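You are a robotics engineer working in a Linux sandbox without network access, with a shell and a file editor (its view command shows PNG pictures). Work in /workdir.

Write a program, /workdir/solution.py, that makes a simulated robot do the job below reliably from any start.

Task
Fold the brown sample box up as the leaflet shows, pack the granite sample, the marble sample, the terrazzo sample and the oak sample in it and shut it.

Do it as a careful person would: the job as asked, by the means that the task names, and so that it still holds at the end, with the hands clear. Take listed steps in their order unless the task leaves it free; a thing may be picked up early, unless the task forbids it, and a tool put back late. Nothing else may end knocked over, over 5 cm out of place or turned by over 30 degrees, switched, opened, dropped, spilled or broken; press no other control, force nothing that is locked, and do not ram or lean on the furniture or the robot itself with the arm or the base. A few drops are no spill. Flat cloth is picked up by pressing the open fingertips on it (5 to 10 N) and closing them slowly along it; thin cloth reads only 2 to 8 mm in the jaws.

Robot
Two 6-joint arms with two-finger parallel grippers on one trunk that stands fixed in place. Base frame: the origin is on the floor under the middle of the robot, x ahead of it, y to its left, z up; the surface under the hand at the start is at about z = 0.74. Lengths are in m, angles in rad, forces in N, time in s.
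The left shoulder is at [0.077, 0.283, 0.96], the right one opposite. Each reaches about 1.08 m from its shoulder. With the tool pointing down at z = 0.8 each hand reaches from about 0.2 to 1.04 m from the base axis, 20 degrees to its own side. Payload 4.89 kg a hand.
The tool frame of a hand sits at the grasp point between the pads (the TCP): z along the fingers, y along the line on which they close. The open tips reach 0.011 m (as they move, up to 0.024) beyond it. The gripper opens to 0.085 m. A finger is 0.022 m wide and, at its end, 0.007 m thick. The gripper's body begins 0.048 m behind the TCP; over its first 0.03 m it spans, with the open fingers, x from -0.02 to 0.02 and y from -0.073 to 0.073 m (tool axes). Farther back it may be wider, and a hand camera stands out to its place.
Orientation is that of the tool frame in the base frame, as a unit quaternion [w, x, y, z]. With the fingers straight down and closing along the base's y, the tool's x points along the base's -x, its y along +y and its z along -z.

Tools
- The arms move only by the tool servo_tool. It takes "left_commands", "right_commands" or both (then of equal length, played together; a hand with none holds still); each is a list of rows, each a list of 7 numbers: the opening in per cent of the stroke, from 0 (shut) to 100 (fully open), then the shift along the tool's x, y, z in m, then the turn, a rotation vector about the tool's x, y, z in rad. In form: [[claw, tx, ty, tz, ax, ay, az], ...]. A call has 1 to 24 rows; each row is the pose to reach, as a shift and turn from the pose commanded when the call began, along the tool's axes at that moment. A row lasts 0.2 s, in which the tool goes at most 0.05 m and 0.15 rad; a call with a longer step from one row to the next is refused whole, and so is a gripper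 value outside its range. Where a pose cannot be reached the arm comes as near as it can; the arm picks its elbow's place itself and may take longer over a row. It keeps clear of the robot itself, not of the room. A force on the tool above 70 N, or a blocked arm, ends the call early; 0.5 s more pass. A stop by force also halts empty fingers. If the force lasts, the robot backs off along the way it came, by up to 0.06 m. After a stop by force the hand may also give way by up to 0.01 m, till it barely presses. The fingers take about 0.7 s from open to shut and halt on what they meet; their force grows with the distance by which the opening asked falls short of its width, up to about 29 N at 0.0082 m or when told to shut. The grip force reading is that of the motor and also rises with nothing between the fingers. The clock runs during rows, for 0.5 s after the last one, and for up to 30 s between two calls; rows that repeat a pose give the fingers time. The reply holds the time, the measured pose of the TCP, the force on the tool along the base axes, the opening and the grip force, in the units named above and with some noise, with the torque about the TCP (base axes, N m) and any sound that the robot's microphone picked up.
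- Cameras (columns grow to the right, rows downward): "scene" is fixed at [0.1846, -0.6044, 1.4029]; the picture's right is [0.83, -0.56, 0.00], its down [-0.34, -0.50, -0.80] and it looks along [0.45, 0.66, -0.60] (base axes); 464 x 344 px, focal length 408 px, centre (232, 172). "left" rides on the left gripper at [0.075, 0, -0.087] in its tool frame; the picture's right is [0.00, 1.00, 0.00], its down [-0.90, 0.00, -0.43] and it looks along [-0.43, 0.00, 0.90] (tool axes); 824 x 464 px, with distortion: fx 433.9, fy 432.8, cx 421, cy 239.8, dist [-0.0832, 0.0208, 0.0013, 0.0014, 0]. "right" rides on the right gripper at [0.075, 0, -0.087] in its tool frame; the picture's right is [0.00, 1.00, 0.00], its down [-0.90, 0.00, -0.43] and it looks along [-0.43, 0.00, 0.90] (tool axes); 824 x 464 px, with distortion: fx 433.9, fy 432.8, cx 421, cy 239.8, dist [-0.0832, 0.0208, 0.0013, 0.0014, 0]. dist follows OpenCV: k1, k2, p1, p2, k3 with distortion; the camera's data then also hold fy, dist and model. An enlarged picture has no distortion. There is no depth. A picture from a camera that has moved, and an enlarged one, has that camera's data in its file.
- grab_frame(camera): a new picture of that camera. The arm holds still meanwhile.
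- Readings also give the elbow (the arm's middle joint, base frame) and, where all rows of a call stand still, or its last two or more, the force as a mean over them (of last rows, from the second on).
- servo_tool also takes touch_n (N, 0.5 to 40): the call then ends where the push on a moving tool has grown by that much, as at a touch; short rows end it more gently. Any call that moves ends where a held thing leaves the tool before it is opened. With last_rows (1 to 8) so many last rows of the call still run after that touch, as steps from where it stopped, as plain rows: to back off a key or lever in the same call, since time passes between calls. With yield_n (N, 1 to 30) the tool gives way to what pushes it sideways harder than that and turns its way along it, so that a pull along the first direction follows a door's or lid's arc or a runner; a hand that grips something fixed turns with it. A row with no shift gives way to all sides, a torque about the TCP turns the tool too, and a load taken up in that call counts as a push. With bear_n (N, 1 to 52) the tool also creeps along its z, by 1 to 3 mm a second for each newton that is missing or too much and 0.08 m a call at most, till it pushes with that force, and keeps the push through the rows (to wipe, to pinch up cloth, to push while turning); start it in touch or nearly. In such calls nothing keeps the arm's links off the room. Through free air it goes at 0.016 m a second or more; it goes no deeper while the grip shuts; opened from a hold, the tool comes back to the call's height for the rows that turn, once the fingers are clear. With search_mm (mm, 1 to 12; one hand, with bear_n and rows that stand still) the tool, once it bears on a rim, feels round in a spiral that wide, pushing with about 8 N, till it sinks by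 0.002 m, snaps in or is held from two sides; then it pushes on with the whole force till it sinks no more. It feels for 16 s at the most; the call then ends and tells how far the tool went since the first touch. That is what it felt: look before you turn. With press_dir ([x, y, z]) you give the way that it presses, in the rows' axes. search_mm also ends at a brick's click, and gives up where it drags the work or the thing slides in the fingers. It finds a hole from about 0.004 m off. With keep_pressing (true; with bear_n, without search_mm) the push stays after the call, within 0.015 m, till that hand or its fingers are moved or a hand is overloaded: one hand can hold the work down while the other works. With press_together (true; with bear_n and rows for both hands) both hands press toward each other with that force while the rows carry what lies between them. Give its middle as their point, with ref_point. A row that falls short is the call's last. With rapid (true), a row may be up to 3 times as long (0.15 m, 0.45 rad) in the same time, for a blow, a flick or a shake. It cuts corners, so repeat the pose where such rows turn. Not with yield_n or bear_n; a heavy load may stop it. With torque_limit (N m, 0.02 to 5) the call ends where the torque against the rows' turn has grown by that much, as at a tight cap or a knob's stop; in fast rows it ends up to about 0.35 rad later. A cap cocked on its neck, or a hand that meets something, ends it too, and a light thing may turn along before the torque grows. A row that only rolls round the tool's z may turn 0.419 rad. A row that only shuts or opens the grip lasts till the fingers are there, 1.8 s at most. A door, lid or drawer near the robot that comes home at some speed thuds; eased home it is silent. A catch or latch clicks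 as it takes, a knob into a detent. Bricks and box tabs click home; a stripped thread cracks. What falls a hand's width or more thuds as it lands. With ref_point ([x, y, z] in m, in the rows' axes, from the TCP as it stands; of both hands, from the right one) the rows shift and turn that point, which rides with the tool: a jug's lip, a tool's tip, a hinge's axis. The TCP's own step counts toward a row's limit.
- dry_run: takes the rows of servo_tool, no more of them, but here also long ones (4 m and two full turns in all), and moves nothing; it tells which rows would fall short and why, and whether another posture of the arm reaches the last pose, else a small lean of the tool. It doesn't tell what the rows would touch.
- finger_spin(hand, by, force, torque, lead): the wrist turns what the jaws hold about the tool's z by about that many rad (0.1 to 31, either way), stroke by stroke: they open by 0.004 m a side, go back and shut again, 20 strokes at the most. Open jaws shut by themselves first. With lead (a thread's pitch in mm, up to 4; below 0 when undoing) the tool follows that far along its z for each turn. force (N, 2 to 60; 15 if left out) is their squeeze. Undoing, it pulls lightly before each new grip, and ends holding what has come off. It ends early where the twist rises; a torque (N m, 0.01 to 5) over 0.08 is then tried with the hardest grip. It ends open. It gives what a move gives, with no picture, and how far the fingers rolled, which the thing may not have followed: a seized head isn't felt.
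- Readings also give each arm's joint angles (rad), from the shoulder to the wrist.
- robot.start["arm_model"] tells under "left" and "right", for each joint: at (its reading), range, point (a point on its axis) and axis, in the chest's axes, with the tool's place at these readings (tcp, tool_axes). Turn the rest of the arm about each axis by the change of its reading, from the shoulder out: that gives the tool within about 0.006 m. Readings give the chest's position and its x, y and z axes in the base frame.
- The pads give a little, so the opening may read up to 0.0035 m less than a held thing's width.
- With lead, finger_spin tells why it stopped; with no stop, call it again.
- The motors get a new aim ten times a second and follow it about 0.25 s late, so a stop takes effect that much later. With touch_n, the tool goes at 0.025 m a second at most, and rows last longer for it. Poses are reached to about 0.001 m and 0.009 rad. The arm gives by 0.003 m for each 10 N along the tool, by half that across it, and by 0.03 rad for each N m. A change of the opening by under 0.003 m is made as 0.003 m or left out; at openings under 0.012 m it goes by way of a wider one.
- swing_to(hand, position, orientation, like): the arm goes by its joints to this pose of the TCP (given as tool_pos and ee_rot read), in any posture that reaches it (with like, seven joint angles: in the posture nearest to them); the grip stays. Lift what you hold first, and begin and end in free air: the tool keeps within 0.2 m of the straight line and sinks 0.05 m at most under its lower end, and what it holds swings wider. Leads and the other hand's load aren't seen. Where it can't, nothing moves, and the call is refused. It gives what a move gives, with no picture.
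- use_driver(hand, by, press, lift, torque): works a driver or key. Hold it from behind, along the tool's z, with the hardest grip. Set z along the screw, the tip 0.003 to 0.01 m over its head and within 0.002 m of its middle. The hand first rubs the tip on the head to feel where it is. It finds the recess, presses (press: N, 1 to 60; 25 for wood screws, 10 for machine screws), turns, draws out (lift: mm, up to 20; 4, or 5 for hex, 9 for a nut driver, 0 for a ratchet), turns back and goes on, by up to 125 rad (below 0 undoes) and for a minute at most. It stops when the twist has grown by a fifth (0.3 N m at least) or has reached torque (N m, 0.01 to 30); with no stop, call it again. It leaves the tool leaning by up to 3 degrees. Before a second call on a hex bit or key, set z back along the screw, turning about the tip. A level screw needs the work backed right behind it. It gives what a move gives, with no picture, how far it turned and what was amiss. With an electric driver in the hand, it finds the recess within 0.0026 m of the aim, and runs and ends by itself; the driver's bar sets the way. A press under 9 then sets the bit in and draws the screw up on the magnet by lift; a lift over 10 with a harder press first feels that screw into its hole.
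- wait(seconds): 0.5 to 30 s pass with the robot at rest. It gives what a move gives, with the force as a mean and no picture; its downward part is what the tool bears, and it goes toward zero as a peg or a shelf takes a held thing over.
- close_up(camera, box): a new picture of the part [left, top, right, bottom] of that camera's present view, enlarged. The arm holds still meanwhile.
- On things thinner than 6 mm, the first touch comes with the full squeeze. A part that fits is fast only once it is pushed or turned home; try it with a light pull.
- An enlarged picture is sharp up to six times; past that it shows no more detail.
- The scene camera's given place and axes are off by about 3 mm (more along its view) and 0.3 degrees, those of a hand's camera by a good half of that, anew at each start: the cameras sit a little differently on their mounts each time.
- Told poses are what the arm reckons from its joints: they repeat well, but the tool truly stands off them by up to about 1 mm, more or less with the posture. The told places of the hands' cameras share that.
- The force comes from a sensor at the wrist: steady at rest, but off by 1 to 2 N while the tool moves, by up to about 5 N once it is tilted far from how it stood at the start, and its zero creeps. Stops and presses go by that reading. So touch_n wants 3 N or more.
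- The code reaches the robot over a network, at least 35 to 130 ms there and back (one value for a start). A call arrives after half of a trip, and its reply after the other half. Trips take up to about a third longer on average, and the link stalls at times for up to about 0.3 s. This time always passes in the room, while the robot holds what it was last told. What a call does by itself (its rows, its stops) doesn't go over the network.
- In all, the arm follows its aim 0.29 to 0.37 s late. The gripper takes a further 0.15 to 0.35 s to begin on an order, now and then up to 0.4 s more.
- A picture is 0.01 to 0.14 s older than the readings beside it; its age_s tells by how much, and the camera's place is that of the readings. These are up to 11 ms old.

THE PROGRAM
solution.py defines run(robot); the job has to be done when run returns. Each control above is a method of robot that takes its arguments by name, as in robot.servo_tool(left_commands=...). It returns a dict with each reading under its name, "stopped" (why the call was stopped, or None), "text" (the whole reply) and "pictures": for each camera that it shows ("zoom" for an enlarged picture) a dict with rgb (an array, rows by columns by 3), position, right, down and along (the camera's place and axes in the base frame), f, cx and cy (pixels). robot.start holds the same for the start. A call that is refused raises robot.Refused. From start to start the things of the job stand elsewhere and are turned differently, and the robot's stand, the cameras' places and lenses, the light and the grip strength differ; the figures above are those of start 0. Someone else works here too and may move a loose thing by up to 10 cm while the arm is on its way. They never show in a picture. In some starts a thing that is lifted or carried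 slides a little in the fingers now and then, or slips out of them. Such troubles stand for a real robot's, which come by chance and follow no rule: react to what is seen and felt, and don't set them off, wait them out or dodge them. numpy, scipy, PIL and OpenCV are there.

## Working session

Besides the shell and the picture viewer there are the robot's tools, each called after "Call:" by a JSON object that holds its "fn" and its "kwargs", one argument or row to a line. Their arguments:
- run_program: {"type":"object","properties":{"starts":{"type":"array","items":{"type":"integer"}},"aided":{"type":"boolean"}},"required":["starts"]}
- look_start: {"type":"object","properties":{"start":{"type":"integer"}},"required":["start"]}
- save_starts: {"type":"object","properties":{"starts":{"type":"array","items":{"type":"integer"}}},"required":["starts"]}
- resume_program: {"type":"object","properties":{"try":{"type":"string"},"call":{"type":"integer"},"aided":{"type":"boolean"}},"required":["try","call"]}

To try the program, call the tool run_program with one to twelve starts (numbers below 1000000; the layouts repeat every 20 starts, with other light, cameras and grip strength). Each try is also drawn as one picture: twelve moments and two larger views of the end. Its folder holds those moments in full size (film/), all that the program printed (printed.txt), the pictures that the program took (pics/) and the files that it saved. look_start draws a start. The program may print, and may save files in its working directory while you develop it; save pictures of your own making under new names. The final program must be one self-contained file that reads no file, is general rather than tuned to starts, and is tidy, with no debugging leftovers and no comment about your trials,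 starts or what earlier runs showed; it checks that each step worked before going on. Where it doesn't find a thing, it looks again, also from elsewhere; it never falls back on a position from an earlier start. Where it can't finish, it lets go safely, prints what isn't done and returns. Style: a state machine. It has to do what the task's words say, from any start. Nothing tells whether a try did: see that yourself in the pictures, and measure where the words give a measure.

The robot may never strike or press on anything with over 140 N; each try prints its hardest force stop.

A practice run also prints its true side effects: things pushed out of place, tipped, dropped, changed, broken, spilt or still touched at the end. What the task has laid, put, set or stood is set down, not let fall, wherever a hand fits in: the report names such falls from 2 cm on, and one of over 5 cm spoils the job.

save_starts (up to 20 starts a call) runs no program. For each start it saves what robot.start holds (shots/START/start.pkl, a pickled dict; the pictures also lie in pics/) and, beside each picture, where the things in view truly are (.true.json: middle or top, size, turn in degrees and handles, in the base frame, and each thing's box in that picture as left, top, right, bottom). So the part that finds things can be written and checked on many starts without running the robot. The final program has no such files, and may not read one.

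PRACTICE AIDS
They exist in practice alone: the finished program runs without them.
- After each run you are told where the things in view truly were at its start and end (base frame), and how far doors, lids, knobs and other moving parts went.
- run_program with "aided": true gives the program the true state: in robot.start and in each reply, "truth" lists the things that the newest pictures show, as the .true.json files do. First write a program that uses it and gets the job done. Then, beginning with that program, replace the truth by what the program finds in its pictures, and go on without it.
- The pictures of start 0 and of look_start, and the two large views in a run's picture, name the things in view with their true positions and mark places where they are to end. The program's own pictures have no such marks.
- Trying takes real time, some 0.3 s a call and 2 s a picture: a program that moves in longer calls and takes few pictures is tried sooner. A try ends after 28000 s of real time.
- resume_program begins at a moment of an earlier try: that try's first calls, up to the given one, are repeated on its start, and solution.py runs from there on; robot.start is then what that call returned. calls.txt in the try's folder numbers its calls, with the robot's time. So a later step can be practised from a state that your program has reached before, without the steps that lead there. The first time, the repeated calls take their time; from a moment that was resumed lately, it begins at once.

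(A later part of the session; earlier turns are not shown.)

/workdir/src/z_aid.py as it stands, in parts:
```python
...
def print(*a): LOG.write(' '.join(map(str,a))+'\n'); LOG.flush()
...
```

```bash
cd /workdir && sed -n 300,540p src/d_job.py
```

```text
        self.travel({hand: arc(-15, 45)})
        hand.approach(arc(-15))
        hand.move(*map(arc, np.linspace(-15, 155, 15)), step=12)
        self.rig.wait(CREEP)
        hand.move(*map(arc, np.linspace(155, 70, 7)), arc(70, 50), step=15)
        self.unpinch(holder)
        self.folds.update({(kind, s): 88, ("side", s): rest})

    # ---- leaflet steps 4 and 5: the front wall

    def front_edge(self, u):
        return vec(u, -193 if 26 < abs(u) < 78 else -190, 0)

    def front_room(self, u):
        way = [self.pry_pose(-V, self.front_edge(u) - 6 * V + Z * z) for z in (60, 0)]
        starts = {self.front: way[:1], self.rear: [self.pin_pose(self.rear, vec(0.5 * u, 45, 0), 0)]}
        return self.rig.margin({self.front: way}, self.sight.obstacles(), starts=starts)

    def raise_front(self):
        self.look(ROLL)
        if self.folds["front"] > 30:
            return self.roll_front
        u, room = self.choose((0, 15, -15, 52, -52), self.front_room, enough=4)
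        if room < 2:
            return self.make_room
        hand = self.front
        self.pin(self.rear, vec(0.5 * u, 45, 0), brace=-8 * V)

        def push(lean, point):
            axes = leaning(-V, lean, -V)
            return self.box.pose(point, axes, tip() - 11 * U, 0)

        def under(wall, bend):
            knee = vec(u, -WALL_V, MID) + 52 * swing(-V, Z, wall)
            return on_panel(knee, -V, Z, wall + bend, 38)

        if self.folds["inner"] + self.folds["top"] < 14:
            self.pry(hand, vec(u, -139, 0), -V, -139 - self.front_edge(u)[1], self.folds["inner"] + self.folds["top"], 59)
            radial = swing(-V, Z, 59)
            hand.move(self.nudge(hand, 10 * radial), self.nudge(hand, 10 * radial - 30 * V), step=10)
        else:
            self.travel({hand: push(30, vec(u, -200, 70))})
        hand.move(push(30, vec(u, -200, 45)), push(30, vec(u, -198, 12)), step=15)
        hand.move(push(30, vec(u, -175, 13)), step=6)
        path = ((5, 28), (15, 33), (30, 33), (45, 33), (60, 31), (75, 30), (90, 30))
        hand.move(*[push(30 * max(0, 1 - wall / 70), under(wall, bend)) for wall, bend in path], step=8)
        self.rig.wait(CREEP / 2)
        hand.move(push(0, under(75, 30)), push(0, under(60, 30)), push(0, under(60, 30) - 45 * V + Z * 10), step=15)
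        self.folds.update(front=44, top=4, inner=21)
        self.unpin(self.rear)
        return self.raise_front

    def roll_pose(self, u, finger, v, z, lean, gap):
        """The pose that puts the tip of the inner (1) or outer (-1) finger at a point."""
        return self.box.pose(vec(u, v, z), leaning(-V, lean, -U), tip(gap) + V * finger * gap / 2, gap)

    def ridge_pose(self, s, slant, camera, z):
        """The edge of the fingertips lies across the rolled wall's ridge."""
        toward = swing(V, s * U, slant)
        axes = leaning(toward, 35, camera * np.cross(toward, Z))
        return self.box.pose(vec(60 * s, -81, z), axes, tip_edge(axes, -Z), 0)

    def roll_room(self, option):
        s = option[0]
        ways = {self.front: [self.roll_pose(-45 * s, 0, -83, 15, 0, 10)],
                self.rear: [self.ridge_pose(*option, z) for z in (90, 45)]}
        return self.rig.margin(ways, self.sight.obstacles(), starts={hand: way[:1] for hand, way in ways.items()})

    def roll_front(self):
        """Roll the inner wall over between the open fingers, squeeze it flat and push its tabs home."""
        self.look(ROLL)
        if self.folds["front"] > 80:  # it stays upright only once its tabs have caught
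            self.folds.update(dict.fromkeys(SIDES, 89), front=90, top=86, inner=94)
            return self.raise_lid
        options = [(s, slant, camera) for slant in (39, 25, 55) for s, camera in ((FAR, -1), (NEAR, 1), (NEAR, -1))]
        option, _ = self.choose(options, self.roll_room, enough=10)
        hand, presser, u = self.front, self.rear, -45 * option[0]
        self.pin(presser, vec(0, 45, 0), newtons=42)
        if sum(self.folds[name] for name in ROLL) < 120:
            finger, lean = 1, 25
            path = [(-180, 90), (-165, 62), (-135, 74), (-103, 82), (-85, 84), (-74, 81), (-66, 75), (-64, 67), (-64, 53)]
        else:  # it has been rolled before and has sprung back part of the way
            finger, lean = -1, 35
            path = [(-150, 75), (-140, 45)] + [on_panel(-WALL_V * V, -V, Z, t, 44)[1:] for t in (40, 55, 70, 90)]
        way = [self.roll_pose(u, finger, v, z, lean, 32) for v, z in path]
        self.travel({hand: way[0]})
        hand.move(way[1], dwell=2)
        hand.tare()
        hand.move(*way[2:], step=7)
        for v, z, lean, gap in ((-93, 40, 12, 32), (-91, 36, 0, 32), (-90.5, 29, 0, 29), (-89.5, 22, 0, 24),
                                (-88.5, 17, 0, 17), (-88.3, 17, 0, 10.5)):
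            hand.move(self.roll_pose(u, -1, v, z, lean, gap), step=4, dwell=2)
        hand.move(self.roll_pose(u, 0, -83.1, 15, 0, 7), step=4, dwell=2)
        if not 7 < hand.gap < 12:
            raise Snag("the rolled wall is not between the fingers")
        self.unpin(presser)
        presser.move(self.nudge(presser, Z * 80), self.ridge_pose(*option, 90))
        presser.approach(self.ridge_pose(*option, 62))
        self.rig.clicked = False
        presser.move(self.ridge_pose(*option, 43), step=4, dwell=1)
        for newtons in (35, 46, 55, 55, 55, 55):
            presser.bear(-Z * newtons, 3)
            hand.bear(-Z * 14, 5)
            self.rig.wait(2)
            if self.rig.clicked:
                break
        hand.ease_off()
        hand.set_gap(50)
        if self.rig.clicked:
            presser.bear(-Z * 55, 3)
            self.rig.wait(CREEP)
            self.folds.update(front=90, top=86, inner=94)
        presser.ease_off()
        presser.move(self.nudge(presser, Z * 30), self.nudge(presser, Z * 60 + V * 80), step=20)
        hand.move(self.nudge(hand, Z * 60), step=15)
        return self.roll_front

    # ---- leaflet steps 6 and 7: the lid

    def under_lid(self, back, lid, reach=185):
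        axes = leaning(V, np.interp(back + lid, [20, 138], [30, 10]), V)
        hinge, along, inward = lid_axes(back, lid)
        return self.box.pose(hinge + reach * along - MID * inward, axes, tip() - 11 * U, 0)

    def hold_tray(self, way):
        """Hold the tray by the side wall that leaves the rear hand most room for its way."""
        def room(option):
            grip = self.pinch_pose(self.front, option[0], 41, option[1], gap=3)
            starts = {self.front: [grip], self.rear: way[:1]}
            return self.rig.margin({self.front: [grip], self.rear: way}, self.sight.obstacles(), starts=starts)

        (s, lean), _ = self.choose(product((NEAR, FAR), (40, 30)), room, enough=12)
        self.pinch(self.front, s, 41, lean)

    def raise_lid(self):
        self.look(COVER)
        if self.folds["back"] > 28:
            return self.fold_wings
        hand, holder = self.rear, self.front
        path = ((15, 12), (30, 12), (45, 12), (60, 11), (75, 10), (90, 10), (90, 22), (90, 35), (90, 48))
        self.hold_tray([self.under_lid(*p) for p in path])
        self.look(hands=[hand])
        level, pivot = holder.aim, self.box.to_base(vec(0, -WALL_V - MID, 0))

        def tipped(angle):
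            axes = turn(np.cross(self.box.axes @ V, Z) * angle)
            return Pose(pivot + axes @ (level.point - pivot), axes @ level.axes, None)

        beyond = self.under_lid(0, 0, 222)
        self.travel({hand: beyond._replace(point=beyond.point + Z * 100)})
        holder.move(tipped(5), tipped(10), step=10, twist=2)
        hand.approach(beyond._replace(point=beyond.point + Z * 42))
        hand.move(self.under_lid(10, 0, 188), step=15)
        holder.move(tipped(5), tipped(0), step=10, twist=2)
        holder.bear(-Z * 18, 4)
        hand.move(*[self.under_lid(*p) for p in path], step=20)
        self.rig.wait(CREEP)
        hand.move(*[self.under_lid(*p) for p in ((88, 35), (75, 28), (60, 24), (45, 20), (36, 18))], step=25)
        hand.move(self.nudge(hand, Z * 90))
        self.folds.update(back=43, lid=23)
        self.unpinch(holder)
        return self.raise_lid

    def wing_pose(self, s, hold, angle, height=0, gap=None):
        """The fingers reach down along the lid and hold a wing that is folded by that angle."""
        camera, lean = hold
        hinge, along, inward = lid_axes(self.folds["back"], self.folds["lid"])
        wing = swing(s * U, inward, angle)
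        point = hinge + s * WING_U * U + (108 + height) * along + 29 * wing
        return self.box.pose(point, pointing(-swing(along, wing, lean), -s * camera * wing), gap=gap)

    def wing_way(self, s, hold=(1, 10)):
        return [self.wing_pose(s, hold, *p) for p in ((60, 140, 60), (0, 140), (0, 0), (54, 0, 3), (108, 0))]

    def flap_pose(self, back, lid, angle, height=0, gap=None):
        hinge, along, inward = lid_axes(back, lid)
        flap = swing(along, inward, angle)
        return self.box.pose(hinge + LID * along + (12 + height) * flap, pointing(-flap, -U), gap=gap)

    def grip_card(self, hand):
        hand.set_gap(0)
        if not 1.5 < hand.gap < 5:
            raise Snag("the card is not between the fingers")

    def fold_wings(self):
        self.look(COVER + WINGS)
        todo = [s for kind, s in WINGS if self.folds[kind, s] < 50]
        if not todo:
            return self.fold_flap
        hand = self.rear
        self.hold_tray(self.wing_way(todo[0]))
        for s in todo:
            self.look(COVER, [hand])
            holds = [(camera, lean) for lean in (10, 4, 0) for camera in (1, -1)]
            hold, _ = self.choose(holds, lambda h: self.rig.margin({hand: self.wing_way(s, h)}, self.sight.obstacles()), 2)
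            start = self.folds["wing", s]
            self.travel({hand: self.wing_pose(s, hold, 60, 140, 60)})
            hand.move(self.wing_pose(s, hold, start, 140), self.wing_pose(s, hold, start, 60))
            hand.approach(self.wing_pose(s, hold, start))
            self.grip_card(hand)
            hand.move(*[self.wing_pose(s, hold, t) for t in np.linspace(start, 108, 10)], twist=6)
            self.rig.wait(CREEP)
            hand.move(*[self.wing_pose(s, hold, t) for t in (90, 75, 63)])
            hand.set_gap(24)
            hand.move(self.wing_pose(s, hold, 63, 140))
            self.folds["wing", s] = 62
        self.unpinch(self.front)
        return self.fold_wings

    def fold_flap(self):
        self.look(COVER + ["flap"])
        if self.folds["flap"] > 48:
            return self.pack
        hand = self.rear
        # The lid is leant back meanwhile, so that the wrist need not swing far over the tray.
        path = ((40, 22, 25), (38, 19, 50), (37, 17, 75), (35, 16, 90), (35, 16, 108))
        self.hold_tray([self.flap_pose(*p, gap=3) for p in path])
        self.look(COVER, [hand])
        back, lid, start = (self.folds[name] for name in COVER + ["flap"])
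        self.travel({hand: self.flap_pose(back, lid, start, 70, 60)})
        hand.approach(self.flap_pose(back, lid, start))
        self.grip_card(hand)
        hand.move(*[self.flap_pose(*p) for p in path if p[2] > start], step=15, twist=6)
        self.rig.wait(CREEP)
        hand.move(self.flap_pose(35, 16, 85), self.flap_pose(back, lid, 63), step=20)
        hand.set_gap(30)
        hand.move(self.flap_pose(back, lid, 63, 60))
        self.folds["flap"] = 61
        self.look(hands=[hand])
        self.unpinch(self.front)
        return self.fold_flap
```

```bash
cd /workdir && cat src/e_job.py; cat src/z_aid.py; cat dev/build.py dev/ed.py dev/sum.sh
```

```text
    # ---- packing

    def grasp_pose(self, place, width, flip, height=0, gap=None):
        """The jaws span that side of a sample at a place, with the camera to the one or the other end."""
        across = U if width == SAMPLE[0] else V
        return place.pose(Z * (3 + height), pointing(-Z, flip * np.cross(across, Z)), tip(width), gap)

    def carry_way(self, grasp, drop, height, detour):
        """From a grasp up to that height, by the detour's points and round with the wrist, to above the slot."""
        spots = [grasp.point] + [self.box.to_base(point) for point in detour] + [drop.point]
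        shares = [0] + [0.5] * len(detour) + [1]
        return [Pose(vec(*spot[:2], grasp.point[2] + height), between(grasp, drop, share).axes, grasp.gap)
                for spot, share in zip(spots, shares)]

    def plan_carry(self, sample, slot):
        """The lowest way on which a hand can take a sample to a slot, or None."""
        goal, width = self.sight.in_slot(slot), slot.width
        obstacles = self.sight.obstacles(but=sample, with_box=True)
        if obstacles.query(sample_points(goal))[0].min() < 3.5:
            return None
        corners = np.array(list(product((-15, 0, 15), (-1, 0, 1), (tip(width)[2] - 7,), (13,))), float)
        load = corners * vec(1.2, width / 2 - 12, 1, 1)
        place = self.box.from_base(sample.origin)
        detours = [[]] + [[vec(u, place[1], 0), vec(u, 40, 0)] for u in (175, 205, -190) if place[1] > 60]
        for hand in sorted(self.rig.hands, key=lambda h: -self.own(h) @ place):
            park = {self.other(hand): [self.parking(self.other(hand))]}

            def room(way, load=None):
                return self.rig.margin({hand: way}, obstacles, load, {hand: way[:1], **park})

            takes = [f for f in (1, -1) if room([self.grasp_pose(sample, width, f, h, width + 18) for h in (90, 0)]) > 2]
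            puts = [f for f in (1, -1) if room([self.grasp_pose(goal, width, f, h, width + 8) for h in (90, 8)]) > 0]
            for height, detour, take, put in product((80, 110, 150, 200, 250), detours, takes, puts):
                grasp, drop = self.grasp_pose(sample, width, take, gap=width), self.grasp_pose(goal, width, put, 65)
                twist = np.linalg.norm(turn_between(grasp.axes, drop.axes))
                if twist < 150 and room(self.carry_way(grasp, drop, height, detour) + [drop], load) > 6:
                    return Carry(hand, take, put, height, detour)
        return None

    def parking(self, hand):
        return self.box.pose(vec(-60, 0, 290) + 300 * self.own(hand), gap=0)

    def pack(self):
        self.look(COVER)
        self.find_samples()
        loose, packed = self.sight.loose, self.sight.packed
        if not loose or len(packed) == len(SAMPLE_NAMES):
            return self.tuck_wings
        vacant = [slot for slot in SLOTS if slot not in packed and (slot.layer == 0 or slot._replace(layer=0) in packed)]
        strays = [sample for sample in loose if sample.origin[2] > TABLE]  # they have fallen into the box
        for slot, sample in product(vacant, strays or sorted(loose, key=lambda s: SAMPLE_NAMES.index(loose[s]))):
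            plan = self.plan_carry(sample, slot)
            if plan:
                self.carry(sample, slot, plan)
                return self.pack
        if not strays:
            raise Snag("no sample can be taken to the box")
        u, v, _ = self.box.from_base(strays[0].origin)
        packed[Slot(u, v, 0, 0, strays[0].heading - self.box.heading)] = loose.pop(strays[0])
        return self.pack

    def take_sample(self, hand, sample, width, flip):
        """Look at a sample from close by and grip it."""
        self.travel({hand: self.grasp_pose(sample, width, flip, 90, 85), self.other(hand): self.parking(self.other(hand))})
        seen = self.sight.inspect(self.sight.take(hand), sample)
        twist = (seen.heading - sample.heading + 90) % 180 - 90 if seen else 90
        if abs(twist) > 15 or seen.distance(sample) > 12:
            raise Snag("the sample is not where it was")
        place = Place(seen.x, seen.y, sample.heading + twist, height=seen.origin[2] - TABLE)
        hand.move(self.grasp_pose(place, width, flip, 30, width + 18))
        hand.approach(self.grasp_pose(place, width, flip))
        hand.set_gap(0)
        if abs(hand.gap - width) > 4:
            raise Snag("the sample is not between the fingers")
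        return self.sight.loose.pop(seen)

    def set_down(self, hand, goal):
        """Lower the sample till it rests, which is early if it has slid in the fingers."""
        hand.tare()
        for newtons in (5, 8):
            hand.move(goal._replace(point=goal.point - Z * 5, gap=None), step=6, touch=newtons, carrying=True)
            if hand.pose.point[2] < goal.point[2] + 14:
                return
        raise Snag("something is in the sample's way")

    def carry(self, sample, slot, plan):
        hand = plan.hand
        name = self.take_sample(hand, sample, slot.width, plan.take)
        grasp, drop = hand.aim, self.grasp_pose(self.sight.in_slot(slot), slot.width, plan.put)
        way = self.carry_way(grasp, drop, plan.height, plan.detour)
        try:
            hand.move(*way, drop._replace(point=drop.point + Z * 65), step=30, dwell=1, carrying=True)
            self.set_down(hand, drop)
        except Snag:
            self.rig.wait(1)
            if hand.gap > slot.width / 2:  # still held: back to where it lay
                passed = np.argmin([np.linalg.norm(pose.point[:2] - hand.aim.point[:2]) for pose in way])
                hand.move(hand.shifted(Z * (way[0].point[2] - hand.aim.point[2])), *way[passed::-1], step=30, carrying=True)
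                self.set_down(hand, grasp)
            raise
        hand.set_gap(hand.gap + 8)
        hand.move(self.nudge(hand, Z * 70), step=25)
        self.sight.packed[slot] = name

    # ---- leaflet step 8: shutting

    def wing_push(self, hand, s, lean, back, lid, out=0, height=0):
        """A finger's corner on the outer face of a wing, out mm from where it holds it tucked in."""
        toward = swing(Z, -V, 35) if hand is self.front and s == FAR else Z
        axes = pointing(-swing(toward, s * U, lean), -U)
        hinge, along, inward = lid_axes(back, lid)
        point = hinge + 120 * along + 23 * inward + s * U * (83.5 + out) + Z * height
        return self.box.pose(point, axes, tip() + vec(11 * s, 7, 0), 0)

    def tuck_wings(self):
        """Push both wings in and carry the lid over by them, till the side walls hold them."""
        self.look(COVER)
        back, lid = self.folds["back"], self.folds["lid"]
        if back + lid > 130:
            return self.tuck_flap
        path = [(back, lid)] + [p for p in ((55, 27), (68, 31), (80, 36), (89, 42), (92, 49), (92, 65)) if p[0] > back + 5]

        def ways(option, stations):
            far, lean = option
            near = self.other(far)
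            return {far: [self.wing_push(far, FAR, lean, *p) for p in stations],
                    near: [self.wing_push(near, NEAR, 20, *p) for p in stations]}

        def room(option):
            plan = ways(option, [(back, lid, 35, 90), (back, lid, 35)] + path + [(*path[-1], 25, 60)])
            return self.rig.margin(plan, self.sight.obstacles(), starts={hand: way[:1] for hand, way in plan.items()})

        options = [(self.front, 10), (self.rear, 15), (self.front, 6), (self.rear, 10), (self.front, 3), (self.rear, 6)]
        option, _ = self.choose(options, room, enough=8)
        self.travel({hand: way[0] for hand, way in ways(option, [(back, lid, 35, 90)]).items()})
        self.rig.move(ways(option, [(back, lid, 35)]), step=20, dwell=1)
        for hand in self.rig.hands:
            hand.tare()
        self.rig.move(ways(option, path[:1]), step=5, dwell=1)
        self.rig.move(ways(option, path[1:]), step=8, dwell=1)
        self.rig.move(ways(option, [(*path[-1], 15), (*path[-1], 25, 60)]), step=10)
        self.folds.update(back=90, lid=61)
        self.folds.update({wing: 88 for wing in WINGS})
        return self.tuck_wings

    def tuck_flap(self):
        """Lower the lid, back the box with one hand and guide the flap in behind the front wall with the other."""
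        self.look(COVER + ["flap"])
        back, lid, flap = (self.folds[name] for name in COVER + ["flap"])
        if lid > 72:
            return self.press_lid
        hand, backer, edge = self.front, self.rear, tip() - 11 * U

        def on_lid(back, lid, height=0):
            hinge, along, inward = lid_axes(back, lid)
            return self.box.pose(hinge + 45 * along - (MID + height) * inward, leaning(V, 15, V), edge, 0)

        def behind(v, z):
            return self.box.pose(vec(0, v, z), leaning(V, 15, V), edge, 0)

        def on_flap(lid, angle, height=0):
            hinge, along, inward = lid_axes(90, lid)
            point = on_panel(hinge + LID * along, along, inward, angle, 16) - height * swing(inward, -along, angle)
            return self.box.pose(point, leaning(-V, 32, -V), edge, 0)

        self.travel({backer: on_lid(back, lid, 50), hand: on_flap(68, flap, 110)})
        backer.approach(on_lid(back, lid, 10))
        backer.move(on_lid(89, min(lid, 65)), on_lid(89, 73), step=5, dwell=1)
        backer.move(on_lid(89, 73, 15), behind(108, 80), step=15)
        backer.approach(behind(104, 38))
        backer.move(behind(WALL_V, 38), step=4)
        hand.move(on_flap(68, flap, 35))
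        hand.approach(on_flap(68, flap, 12))
        path = [(68, flap)] + [(68, angle, -2) for angle in (75, 90, 104) if angle > flap] + [(73, 104, -2), (78, 103, -2), (82, 98, -2)]
        hand.move(*[on_flap(*p) for p in path], step=4, dwell=1)
        hand.move(self.nudge(hand, -20 * V), self.nudge(hand, -40 * V + Z * 60), step=10)
        backer.move(self.nudge(backer, 15 * V), self.nudge(backer, 20 * V + Z * 60), step=15)
        self.folds.update(back=90, lid=81, flap=94)
        return self.tuck_flap

    def press_lid(self):
        """Press the lid down till it is flush with the rim."""
        self.look(["lid", "flap"])
        if self.folds["flap"] < 78:
            return self.reopen
        if self.folds["lid"] > 87:
            return None
        hand, spot = self.front, vec(0, -55, 0)
        self.travel({hand: self.pin_pose(hand, spot, 110)})
        hand.tare()
        hand.move(self.pin_pose(hand, spot, RIM - 0.5), step=4, dwell=1, touch=12)
        self.rig.wait(CREEP)
        hand.move(self.nudge(hand, Z * 20), step=10)
        self.folds.update(back=89, lid=91, flap=89)
        return self.press_lid

    def reopen(self):
        """The flap has stayed outside: lift the lid by it till it springs open, and begin again."""
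        hand, axes = self.front, leaning(-V, 55, -U)

        def under(v, z):
            return self.box.pose(vec(0, v, z), axes, tip_edge(axes, V), 0)

        self.travel({hand: under(-150, 70)})
        hand.approach(under(-150, 28), under(-125, 28))
        hand.move(under(-91, 28), under(-91, 58), under(-80, 80), under(-58, 124), under(-14, 175), step=8)
        hand.move(under(-80, 190), step=20)
        self.folds.update(dict.fromkeys(WINGS, 62), back=39, lid=22, flap=45)
        return self.fold_wings


def run(robot):
    Job(robot).run()


# ================= development only: truth-fed sight and logging
import json, pickle, builtins, inspect
LOG=open('log.txt','w')
def print(*a): LOG.write(' '.join(map(str,a))+'\n'); LOG.flush()
np.set_printoptions(precision=1,suppress=True,linewidth=200)
SHORT={'right side':'Rs','left side':'Ls','right front ear':'Rfe','left front ear':'Lfe','right back ear':'Rbe','left back ear':'Lbe','front wall':'F','wall top':'T','inner wall':'I','back wall':'B','lid':'Lid','lid flap':'Fl','right lid wing':'Rw','left lid wing':'Lw'}
BX='brown sample box'
class Spy:
    def __init__(s,r):
        s.r=r; s.start=r.start; s.Refused=r.Refused; s.T={}; s.last={}; s.n=0; s.job=None; s.note(r.start)
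        if 'left_tool_pos' not in s.start or 'arm_model' not in s.start:
            s.start={**START0,**s.start,**r.wait(seconds=.5)}
    def note(s,r):
        if 'truth' in r: s.T={t['name']:t for t in r['truth']}; s.last.update(s.T)
    def angles(s): return ' '.join('%s=%.0f'%(k,s.T[BX+' '+n]['now']) for n,k in SHORT.items() if BX+' '+n in s.T and abs(s.T[BX+' '+n]['now'])>=1.5)
    def __getattr__(s,name):
        f=getattr(s.r,name)
        def call(**kw):
            r=f(**kw); s.reply=r; s.n+=1; s.note(r); j=s.job
            if name=='dry_run' and 'short' in r['text']: print('  dry',inspect.stack(0)[3].function,r['text'][:110])
            if j is not None and name not in('grab_frame','dry_run') and j.sight.box is not None:
                fr=[x for x in inspect.stack(0)[1:8] if x.function not in('move','call','wait')]
                o='%d t%.0f %s'%(s.n,r['t'],'<'.join(x.function for x in fr[:2] if x.function!='run'))
                for k,h in(('A',j.front),('B',j.rear)):
                    p=j.box.from_base(np.array(r[h.name+'_tool_pos'])*1000+Rotation.from_quat(np.roll(r[h.name+'_ee_rot'],-1)).apply([0,0,24]))
                    if p[2]<225:
                        g=r[h.name+'_finger_gap']*1000
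                        o+=' %s(%.0f %.0f %.0f)F(%.0f %.0f %.0f)'%(k,*p,*((np.array(r[h.name+'_contact_force'])-h.zero)@j.box.axes))+('g%.1f'%g if g>1 else '')
                b=s.T.get(BX)
                o+=' '+s.angles()+(' |%.0f %.0f'%tuple(j.box.from_base(np.array(b['centre'])*1000)[:2])+(' tilt%s'%b['tilt'] if b['tilt'] else '') if b else '')
                extra=[l for l in r['text'].split('\n') if l and not l.startswith(('t:','left_','right_','chest','left joints','right joints','stops so far')) and 'as much as was asked' not in l]
                print(o+(' !'+str(extra) if extra else ''))
            return r
        return call
def true_place(T):
    b=T[BX]; C=np.array(b['centre'][:2]); th=np.radians(b['yaw']); num=den=0
    for n in ('lid flap','lid','inner wall','wall top','back wall','front wall'):
        t=T.get(BX+' '+n)
        if t and 'pivot' in t:
            d=np.array(t['pivot'][:2])-C; e=-(d[0]*np.cos(th)+d[1]*np.sin(th)); v=-d[0]*np.sin(th)+d[1]*np.cos(th); num+=e*v; den+=v*v
    if den>0.03: th+=np.clip(num/den,-.009,.009)
    th=np.degrees(th)
    return Place(*C*1000,th,1) if abs(th)<90 else Place(*C*1000,(th+360)%360-180,-1)
def true_folds(T,sense):
    o={}
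    for name in CREASES:
        if isinstance(name,tuple): n=('right ' if name[1]*sense>0 else 'left ')+{'wing':'lid wing'}.get(name[0],name[0])
        else: n={'front':'front wall','top':'wall top','inner':'inner wall','back':'back wall','lid':'lid','flap':'lid flap'}[name]
        if BX+' '+n in T: o[name]=T[BX+' '+n]['now']
    return o
LEAF={0:(.268,.812,-.168,.828),1:(.14,.748,-.26,.852),2:(.12,.92,-.308,.968),3:(.22,.84,-.24,.852),4:(.2,.72,-.252,.78),5:(.268,.972,-.16,.94),6:(.28,.892,-.14,.828),7:(.12,.892,-.32,.9),8:(.24,.78,-.172,.84),9:(.28,.772,-.148,.772),10:(.42,.744,-.04,.672),11:(.188,.896,-.248,.904),12:(.24,.924,-.2,.916),13:(.08,.712,-.34,.736),14:(.08,.892,-.332,.856),15:(.32,.856,-.12,.936),16:(.18,.784,-.24,.744),17:(.06,.868,-.372,.948),18:(.3,.884,-.14,.884),19:(.22,.816,-.188,.764)}
WHERE=[(.505,.07),(.496,.032),(.639,.069),(.555,.065),(.533,-.074),(.66,.067),(.562,.185),(.631,-.108),(.556,.039),(.498,.097),(.533,.113),(.602,-.043),(.617,.083),(.445,-.104),(.559,-.06),(.665,.019),(.535,-.033),(.63,.003),(.617,.007),(.548,-.14)]
RealSight=Sight
def sn(n): return n[0].replace('front ear','fe').replace('back ear','be')[:2]+'NF'[n[1]>0] if isinstance(n,tuple) else n[:2]
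class Sight(RealSight):
    k=0
    def take(s,hand):
        v=RealSight.take(s,hand); spy=s.rig.robot; o,=(h for h in s.rig.hands if h is not hand); pic=spy.reply['pictures'][hand.name]
        v.raw=dict(pic={**pic,'rgb':cv2.imencode('.png',pic['rgb'],[cv2.IMWRITE_PNG_COMPRESSION,1])[1].tobytes()},hand=hand.name,pose=tuple(hand.pose),truth=spy.T,arms=np.vstack([placed(gripper_balls(hand.gap),hand.pose.axes,hand.pose.point),o.arm.balls(o.joints,o.pose)]))
        return v
    def save(s,kind,views,**kw):
        s.k+=1; b=s.box and (s.box.x,s.box.y,s.box.heading,s.box.sense)
        pickle.dump(dict(kind=kind,views=[v.raw for v in views],box=b,folds=dict(s.folds),by=inspect.stack(0)[3].function,**kw),open('look%03d.pkl'%s.k,'wb'))
    def fit_box(s,*a,**k): q=RealSight.fit_box(s,*a,**k); s.q.append(q); return q
    def tell(s,kind,views,ok,panels=()):
        T={}; [T.update(v.raw['truth']) for v in views]; f={}; o='  see%03d %s%s q%s%s'%(s.k,kind,'' if ok else ' LOST',np.int32(max(s.q,key=sum)*100 if kind=='survey' else s.q[-1]*100),' RELOC' if len(s.q)>(3 if panels else 1) and kind!='survey' else '')
        o+=' box(%.0f %.0f %.1f)'%(s.box.x,s.box.y,s.box.heading)
        if BX in T:
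            b=true_place(T); f=true_folds(T,b.sense); e=np.r_[b.from_base(s.box.origin)[:2],s.box.heading-b.heading]; o+=' e%s'%e+(' BAD' if np.abs(e*(1,1,2)).max()>(2.9 if kind!='survey' else 6) else '')
        print(o,' '.join('%s=%.0f'%(sn(n),s.folds[n])+('(%+.0f)'%(s.folds[n]-f[n])+' BAD'*int(abs(s.folds[n]-f[n])>6 and n not in('top','inner')) if n in f else '') for n in panels)); return ok
    def find_blank(s,views): s.q=[]; s.save('survey',views); return s.tell('survey',views,RealSight.find_blank(s,views))
    def calibrate(s,views): s.q=[]; s.save('calibrate',views); return s.tell('calibrate',views,RealSight.calibrate(s,views))
    def follow(s,views,panels): s.q=[]; s.save('follow',views,panels=list(panels)); return s.tell(inspect.stack(0)[2].function,views,RealSight.follow(s,views,panels),panels)
    def spot_samples(s,views):
        by=inspect.stack(0)[1].function
        if by in('find_samples','take_sample'): s.save('spot',views)
        old={(n,round(p.x/12),round(p.y/12)) for p,n in s.loose.items()}; was=dict(s.loose),len(s.packed); RealSight.spot_samples(s,views)
        if by!='look' or len(was[0])!=len(s.loose) or was[1]!=len(s.packed) or any(min(np.linalg.norm(p.origin-q.origin) for q in was[0])>8 for p in s.loose):
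            T=s.rig.robot.last; o='  spot %s:'%by
            for p,n in s.loose.items():
                t=T.get(n+' sample'); o+=' %s(%.0f %.0f %.0f)'%(n[0],p.x,p.y,p.heading)+('e(%.0f %.0f %.0f)'%(p.x-t['centre'][0]*1000,p.y-t['centre'][1]*1000,(p.heading-t['yaw']+90)%180-90) if t else '')
            print(o,'packed',''.join(n[0] for n in s.packed.values()))
    def inspect(s,view,sample):
        s.save('inspect',[view],sample=(sample.x,sample.y,sample.heading)); n=s.loose[sample]; p=RealSight.inspect(s,view,sample); t=s.rig.robot.last.get(n+' sample')
        print('  inspect',n,'was (%.0f %.0f %.0f)'%(sample.x,sample.y,sample.heading),'LOST' if p is None else '(%.0f %.0f %.0f)'%(p.x,p.y,p.heading)+(' e(%.0f %.0f %.0f)'%(p.x-t['centre'][0]*1000,p.y-t['centre'][1]*1000,(p.heading-t['yaw']+90)%180-90) if t else ''))
        return p
RESUME=None; STOP=None
def run(robot):
    spy=Spy(robot); job=Job(spy); spy.job=job
    if STOP: setattr(job,STOP,lambda: None)
    if RESUME:
        for h in job.rig.hands: h.aim=h.aim._replace(gap=0 if h.gap<6 else h.gap)
        spy.grab_frame(camera='scene'); T=spy.T; S=job.sight; S.box=true_place(T); S.folds.update(true_folds(T,S.box.sense))
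        for c,d in zip(S.cameras.values(),CAMS): c.offset,c.cast,c.gain=np.array(d[0]),np.float32(d[1]),d[2]
        S.leaflet=np.array(LEAFPTS)
        for n in SAMPLE_NAMES:
            t=T.get(n+' sample')
            if t:
                p=Place(t['centre'][0]*1000,t['centre'][1]*1000,t['yaw']); q=S.box.from_base(p.origin)[:2]
                if np.abs(q).max()<90: S.packed[min(SLOTS[:4],key=lambda k:np.hypot(*(q-k[:2])))]=n
                else: S.loose[p]=n
        def survey(): return getattr(job,RESUME)
        job.survey=survey
    bo=job.back_off; cnt=[0]; lk=job.look; seen=Counter()
    class Quit(Exception): pass
    def back_off():
        bo(); cnt[0]+=1
        if cnt[0]>=MAXSNAG: raise Quit
    def look(*a,**k):
        lk(*a,**k); f=inspect.stack(0)[1].function
        if 'hands' not in k and len(a)<2:
            seen[f]+=1
            if seen[f]>{'raise_sides':3,'pack':5}.get(f,2)+EXTRA: raise Quit
    job.back_off=back_off; job.look=look
    try: job.run()
    except Quit: print('QUIT')
    builtins.print('snags',cnt[0],'end t',job.rig.readings['t'],spy.angles())
MAXSNAG=3; EXTRA=1
"""build.py dev|final [stop=STATE] [resume=STATE run=034_start6] [extra=file]"""
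import sys,pickle,numpy as np
mode=sys.argv[1]; o=dict(a.split('=') for a in sys.argv[2:])
parts=['a_base','b_vision','c_robot','d_job','e_job']+['z_aid']*(mode=='dev')
s='\n\n\n'.join(open('/workdir/src/%s.py'%p).read().strip('\n') for p in parts).replace('\n\n\n    # ---- packing','\n\n    # ---- packing')+'\n'
if 'stop' in o: s+='STOP=%r\n'%o['stop']
if 'resume' in o:
    sys.path.insert(0,'/workdir/dev'); import vt
    n=int(o['run'].split('start')[1]); st=pickle.load(open('/workdir/shots/%d/start.pkl'%(n if n<40 else n%20),'rb'))
    S=vt.Sight(vt.R); a,b=[[vt.mk(S,v) for v in vt.looks.load('runs/%s/look%03d.pkl'%(o['run'],k))['views']] for k in(1,2)]; S.find_blank(a); S.calibrate(b); S.find_leaflet(a+b)
    def pl(x): return {k:pl(v) for k,v in x.items()} if isinstance(x,dict) else np.array(x).tolist()
    s+='RESUME=%r; START0=%r\nCAMS=%r\nLEAFPTS=%r\n'%(o['resume'],pl({k:st[k] for k in('arm_model','chest position')}),[[pl(c.offset),pl(c.cast),c.gain] for c in S.cameras.values()],pl(np.int32(S.leaflet)))
if 'extra' in o: s+=open(o['extra']).read()
open('/workdir/solution.py','w').write(s); compile(s,'solution.py','exec')
def edit(p,*pairs):
    p='/workdir/src/'+p; s=open(p).read()
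    for a,b in pairs:
        if isinstance(a,tuple):
            i=s.index(a[0]); j=s.index(a[1],i) if a[1] else len(s); s=s[:i]+b+s[j:]
        else:
            assert a in s,a
            s=s.replace(a,b)
    open(p,'w').write(s)
#!/bin/bash
# sum.sh RUN [starts]
r=$1; shift
for d in $(if [ $# -gt 0 ]; then for n in $@; do echo runs/${r}_start$n; done; else ls -d runs/${r}_start*; fi); do echo "== $d"; grep -h "^[a-zQ]\|!\|BAD\|LOST\|RELOC" $d/log.txt | grep -v "click, click\|roll_front.*held thing" | cut -c1-300; done
```

```bash
cd /workdir && cat dev/x5.py dev/vt.py; grep -n "see04[3-9]" runs/036_start116/log.txt runs/036_start114/log.txt runs/036_start111/log.txt | cut -c1-220; nproc; free -g
```

```text
import sys; sys.path.insert(0,'/workdir/dev')
from vt import *
def setup(run,k):
    s=Sight(R); a,b=[[mk(s,v) for v in looks.load('runs/%s/look%03d.pkl'%(run,i))['views']] for i in(1,2)]; s.find_blank(a); s.calibrate(b)
    d=looks.load('runs/%s/look%03d.pkl'%(run,k)); s.box=Place(*d['box']); s.folds=dict(d['folds']); return s,[mk(s,v) for v in d['views']],d
if __name__=='__main__':
  for run,k in(('036_start114',46),('036_start114',30),('036_start111',44)):
    s,vs,d=setup(run,k); print({n:round(s.folds[n]) for n in d['panels']}); s.fit_box(vs)
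    sc=lambda f:[int((v.card[::3,::3]*v.cover(box_solids(s.box,f))[::3,::3]).sum()) for v in vs]
    base=np.array(sc(s.folds))
    print([(a,list(map(int,np.array(sc({**s.folds,'flap':a}))-base))) for a in range(30,100,6)])
    s.scan_folds(vs,d['panels']); print({n:round(s.folds[n]) for n in d['panels']}); print(s.fit_box(vs,d['panels']),{n:round(s.folds[n]) for n in d['panels']})
"""offline test of the vision on look*.pkl"""
import sys,pickle,glob,time,os; sys.path.insert(0,'/workdir/dev'); os.chdir('/workdir')
from multiprocessing import Pool
import looks
exec(''.join(open('/workdir/src/'+f).read()+'\n' for f in('a_base.py','b_vision.py','c_robot.py')))
cv2.setNumThreads(1)
src=open('src/z_aid.py').read(); exec(src[src.index("SHORT="):src.index("class Spy")]); exec(src[src.index("def true_place"):src.index("RealSight=")])
np.set_printoptions(precision=1,suppress=True,linewidth=200)
def sn(n): return n[0].replace('front ear','fe').replace('back ear','be')[:2]+'NF'[n[1]>0] if isinstance(n,tuple) else n[:2]
class R: hands=['left','right']
def mk(s,v):
    p=Pose(*v['pose']); return View(v['pic'],s.cameras[v['hand']],v['arms'] if 'arms' in v else placed(gripper_balls(p.gap),p.axes,p.point))
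def draw(v,solids,layer):
    im=np.uint8(np.clip(np.exp(v.light)[...,None]*70+np.dstack([-layer,0*layer,layer]).clip(0)*70,0,255)).copy()
    px,hs=v.hulls(solids)
    for h in hs: cv2.polylines(im,[np.int32(px[h]*16)],True,(0,255,0),1,cv2.LINE_AA,4)
    return im
def truth(d):
    T={}
    for v in d['views']: T.update(v['truth'])
    return T
def err(s,T):
    if BX not in T: return np.zeros(3),{}
    b=true_place(T); f=true_folds(T,b.sense)
    return np.r_[b.from_base(s.box.origin)[:2],s.box.heading-b.heading],f
def one(run):
    out=[]; s=Sight(R); E=[]
    for f in sorted(glob.glob('runs/%s/look*.pkl'%run)):
        d=looks.load(f); vs=[mk(s,v) for v in d['views']]; T=truth(d); t=time.time(); pn=d.get('panels',[])
        q=[]; fb=Sight.fit_box
        s.fit_box=lambda *a,**k: (q.append(fb(s,*a,**k)),q[-1])[1]
        if d['kind']=='survey': ok=s.find_blank(vs)
        elif d['kind']=='calibrate': ok=s.calibrate(vs)
        elif d['kind']=='follow':
            s.folds={n:d['folds'][n] for n in CREASES}; ok=s.follow(vs,pn)
        else: continue
        e,tf=err(s,T); fe={n:s.folds[n]-tf[n] for n in pn if n in tf}; E.append(e)
        bad=not ok or np.abs(e[:2]).max()>(2.5 if d["kind"]!="survey" else 6) or abs(e[2])>1 or any(abs(x)>5 for n,x in fe.items() if n not in("top","inner")) or len(q)>3
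        if bad or VERB: out.append('%s %s %s %s e%s q%s %s %.1fs'%(run[2:],f[-7:-4],d['kind'][0]+str(len(vs)),'' if ok else 'LOST',e,np.int32(q[-1]*100),' '.join('%s=%.0f%+.0f'%(sn(n),tf[n],x) for n,x in fe.items()),time.time()-t)+(' RELOC' if len(q)>3 else ''))
        if f[-7:-4] in SHOW: cv2.imwrite('/tmp/v%s.png'%f[-7:-4],looks.sheet([draw(v,box_solids(s.box,s.folds),v.card) for v in vs],2,1))
    E=np.array(E); out.append('%s mean %s sd %s cams %s'%(run,E.mean(0),E.std(0),[c.offset for c in s.cameras.values()] if VERB else ''))
    return '\n'.join(out)
VERB='-v' in sys.argv; SHOW=[a[1:] for a in sys.argv if a.startswith('@')]
if __name__=='__main__':
    with Pool(2) as p:
        for o in p.imap(one,[a for a in sys.argv[1:] if a[0] not in '-@']): print(o)
runs/036_start116/log.txt:327:  see043 look q[95 96] box(543 -35 5.8) e[1.  0.2 0.2] ba=88(-1) li=77(+1) fl=62(-0)
runs/036_start116/log.txt:340:  see044 look q[96 96] box(543 -35 6.1) e[ 0.3  0.1 -0.1] ba=88(-1) li=87(+1) fl=49(-1)
runs/036_start116/log.txt:353:  see045 look q[96 96] box(543 -36 6.2) e[ 0.2  0.2 -0. ] ba=89(-1) li=87(+1) fl=47(-1)
runs/036_start114/log.txt:327:  see043 look q[96 97] box(558 -65 14.4) e[-0.   1.   0.1] ba=34(-2) li=25(+3)
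runs/036_start114/log.txt:335:  see044 look q[96 95] box(557 -64 14.3) e[-0.7  0.2 -0.1] ba=91(+0) li=53(-0)
runs/036_start114/log.txt:337:  see045 look q[96 95] box(558 -64 14.3) e[-0.5  0.3 -0.1] ba=91(+0) li=53(-0) fl=64(+0)
runs/036_start114/log.txt:350:  see046 look q[77 74] box(558 -64 14.4) e[-0.4 -0.3  0.2] ba=88(-0) li=77(+1) fl=95(+31) BAD
runs/036_start114/log.txt:352:  see047 look q[74 71] box(558 -64 14.4) e[-0.3 -0.3  0.2] li=77(+1)
runs/036_start114/log.txt:358:  see048 look q[79 68] box(558 -64 14.3) e[-0.1 -0.1  0.1] li=89(-0)
runs/036_start111/log.txt:331:  see043 look q[96 96] box(609 -44 25.7) e[-0.  -1.2  0.3] ba=89(-1) li=76(+1) fl=62(+0)
runs/036_start111/log.txt:344:  see044 look q[73 77] box(610 -45 25.7) e[ 0.3 -1.3 -0. ] ba=88(-1) li=79(+1) fl=96(+34) BAD
runs/036_start111/log.txt:346:  see045 look q[69 77] box(610 -45 25.8) e[ 0.6 -1.3  0.1] li=79(+2)
runs/036_start111/log.txt:352:  see046 look q[70 76] box(610 -44 25.8) e[ 0.9 -0.9  0.1] li=90(+1)
2
               total        used        free      shared  buff/cache   available
Mem:               3           0           3           0           0           3
Swap:              0           0           0
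```

```bash
cd /workdir && cat runs/036_start*/log.txt | grep "see.* look" | python3 -c "
import sys,re,collections
c=collections.Counter(); L=[]
for l in sys.stdin:
    q=list(map(int,re.search(r'q\[(.*?)\]',l)[1].split())); m=sum(q)/len(q); c[(len(q),int(m//3*3))]+=1
    if m<86: L.append(l.strip()[:170])
print(sorted(c.items())); print('\n'.join(L[:40]))
"
```

```text
[((1, 78), 4), ((1, 81), 4), ((1, 84), 8), ((1, 87), 7), ((1, 90), 21), ((1, 93), 74), ((1, 96), 41), ((2, 72), 6), ((2, 75), 4), ((2, 81), 7), ((2, 84), 17), ((2, 87), 12), ((2, 90), 18), ((2, 93), 124), ((2, 96), 118)]
see006 look q[85] box(496 34 -19.0) e[-1.   1.4 -0.1]
see003 look q[92 77] box(659 67 24.8) e[-0.5  0.4 -0. ] siF=1 siN=0(+0)
see005 look q[93 60] box(659 67 25.1) e[-0.7  0.1  0.1] siF=79 siN=0
see006 look q[84] box(658 69 25.4) e[-0.6  3.   0.3] BAD
see007 look q[92 77] box(660 67 25.3) e[ 0.1  0.3 -0.1] siF=79 siN=79(+1)
see010 look q[84] box(660 69 25.9) e[0.7 2.3 0.1]
see013 look q[91 74] box(660 66 26.4) e[-0.1 -0.1  0.2] siF=79 siN=80(+1) feN=88(-1) feF=91(+0) beF=89(-0) beN=88(-2)
see014 look q[90 81] box(660 66 26.5) e[ 0.3 -0.1  0.2] fr=-5(-5) to=5(+5) in=6(+6)
see016 look q[90 78] box(661 65 26.5) e[-0.3 -1.1  0.2] fr=45(-1) to=3(+1) in=28(+4)
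see017 look q[90 79] box(661 65 26.5) e[-0.3 -1.   0.2] fr=44(-1) to=3(+2) in=28(+4)
see020 look q[85 82] box(664 68 25.9) e[0.6 0.7 0.1] ba=2(+2) li=-4(-4)
see041 look q[78 68] box(666 68 26.2) e[ 0.4  1.9 -0.1] ba=38(+0) li=24(+2)
see042 look q[80 68] box(666 68 26.3) e[ 0.5  2.1 -0.1] ba=41(+1) li=24(+1)
see043 look q[86 83] box(667 66 26.4) e[ 0.5 -0.2  0.1] ba=89(-2) li=53(+2)
see003 look q[81 90] box(631 -108 26.9) e[ 0.   0.5 -0. ] siF=-0 siN=-2(-2)
see004 look q[84] box(631 -108 27.0) e[ 0.1 -0.2  0.2]
see007 look q[80 89] box(631 -108 27.3) e[ 0.6  1.4 -0.1] siF=78 siN=79(+1)
see008 look q[81 90] box(631 -107 27.3) e[ 0.6  1.4 -0.1] siF=77 siN=79(+1) feN=0(+0) feF=1(+1) beF=4(+4) beN=0(+1)
see011 look q[79] box(634 -107 26.9) e[0.6 0.3 0. ]
see012 look q[78] box(636 -108 26.8) e[ 1.1 -0.2 -0.2]
see014 look q[80 91] box(636 -107 27.1) e[ 0.7  0.4 -0.1] fr=-4(-4) to=4(+4) in=4(+4)
see017 look q[80 91] box(637 -108 27.1) e[ 1.6  0.1 -0.1] fr=42(-2) to=6(+5) in=25(+0)
see021 look q[81] box(643 -106 26.4) e[0.9 0.1 0.4]
see043 look q[82 69] box(646 -105 26.1) e[ 0.9  0.4 -0.2] ba=39(-0) li=23(+1)
see003 look q[85 80] box(602 -42 25.2) e[0.1 1.3 0.3] siF=-0 siN=-2(-2)
see004 look q[83] box(601 -41 25.4) e[0.1 1.9 0.4]
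see005 look q[87 84] box(602 -42 25.0) e[-0.   0.9  0.2] siF=79 siN=-2
see006 look q[83] box(601 -42 25.2) e[-0.4  1.7  0.4]
see007 look q[83 87] box(602 -42 25.0) e[0.2 1.  0.2] siF=79 siN=79(+1)
see008 look q[81 86] box(602 -42 25.0) e[0.6 1.  0.2] siF=79 siN=79(+1) feN=-0(+0) feF=2(+2) beF=3(+3) beN=1(+1)
see010 look q[85] box(603 -42 25.5) e[0.7 2.2 0.2]
see011 look q[81] box(603 -43 25.9) e[0.4 0.4 0.1]
see012 look q[78] box(603 -43 25.6) e[-0.2  0.2  0.2]
see013 look q[79 88] box(602 -42 25.8) e[-0.   1.2  0.2] siF=79 siN=79(+1) feN=88(-1) feF=89(+0) beF=92(+4) beN=88(-0)
see014 look q[78 88] box(603 -42 25.9) e[0.3 1.  0.3] fr=-4(-4) to=3(+3) in=4(+4)
see015 look q[84] box(603 -42 25.9) e[0.3 1.  0.2]
see016 look q[80 88] box(604 -43 25.9) e[ 1.  -0.2  0.3] fr=41(-2) to=7(+6) in=24(+0)
see017 look q[81 86] box(604 -43 25.9) e[ 0.9 -0.2  0.3] fr=40(-3) to=8(+6) in=24(+0)
see018 look q[85] box(604 -42 25.9) e[1.  0.5 0.3]
see019 look q[81 88] box(608 -43 25.3) e[1.  0.7 0.3] fr=89(-0) to=84(-10) in=94(+8)
```

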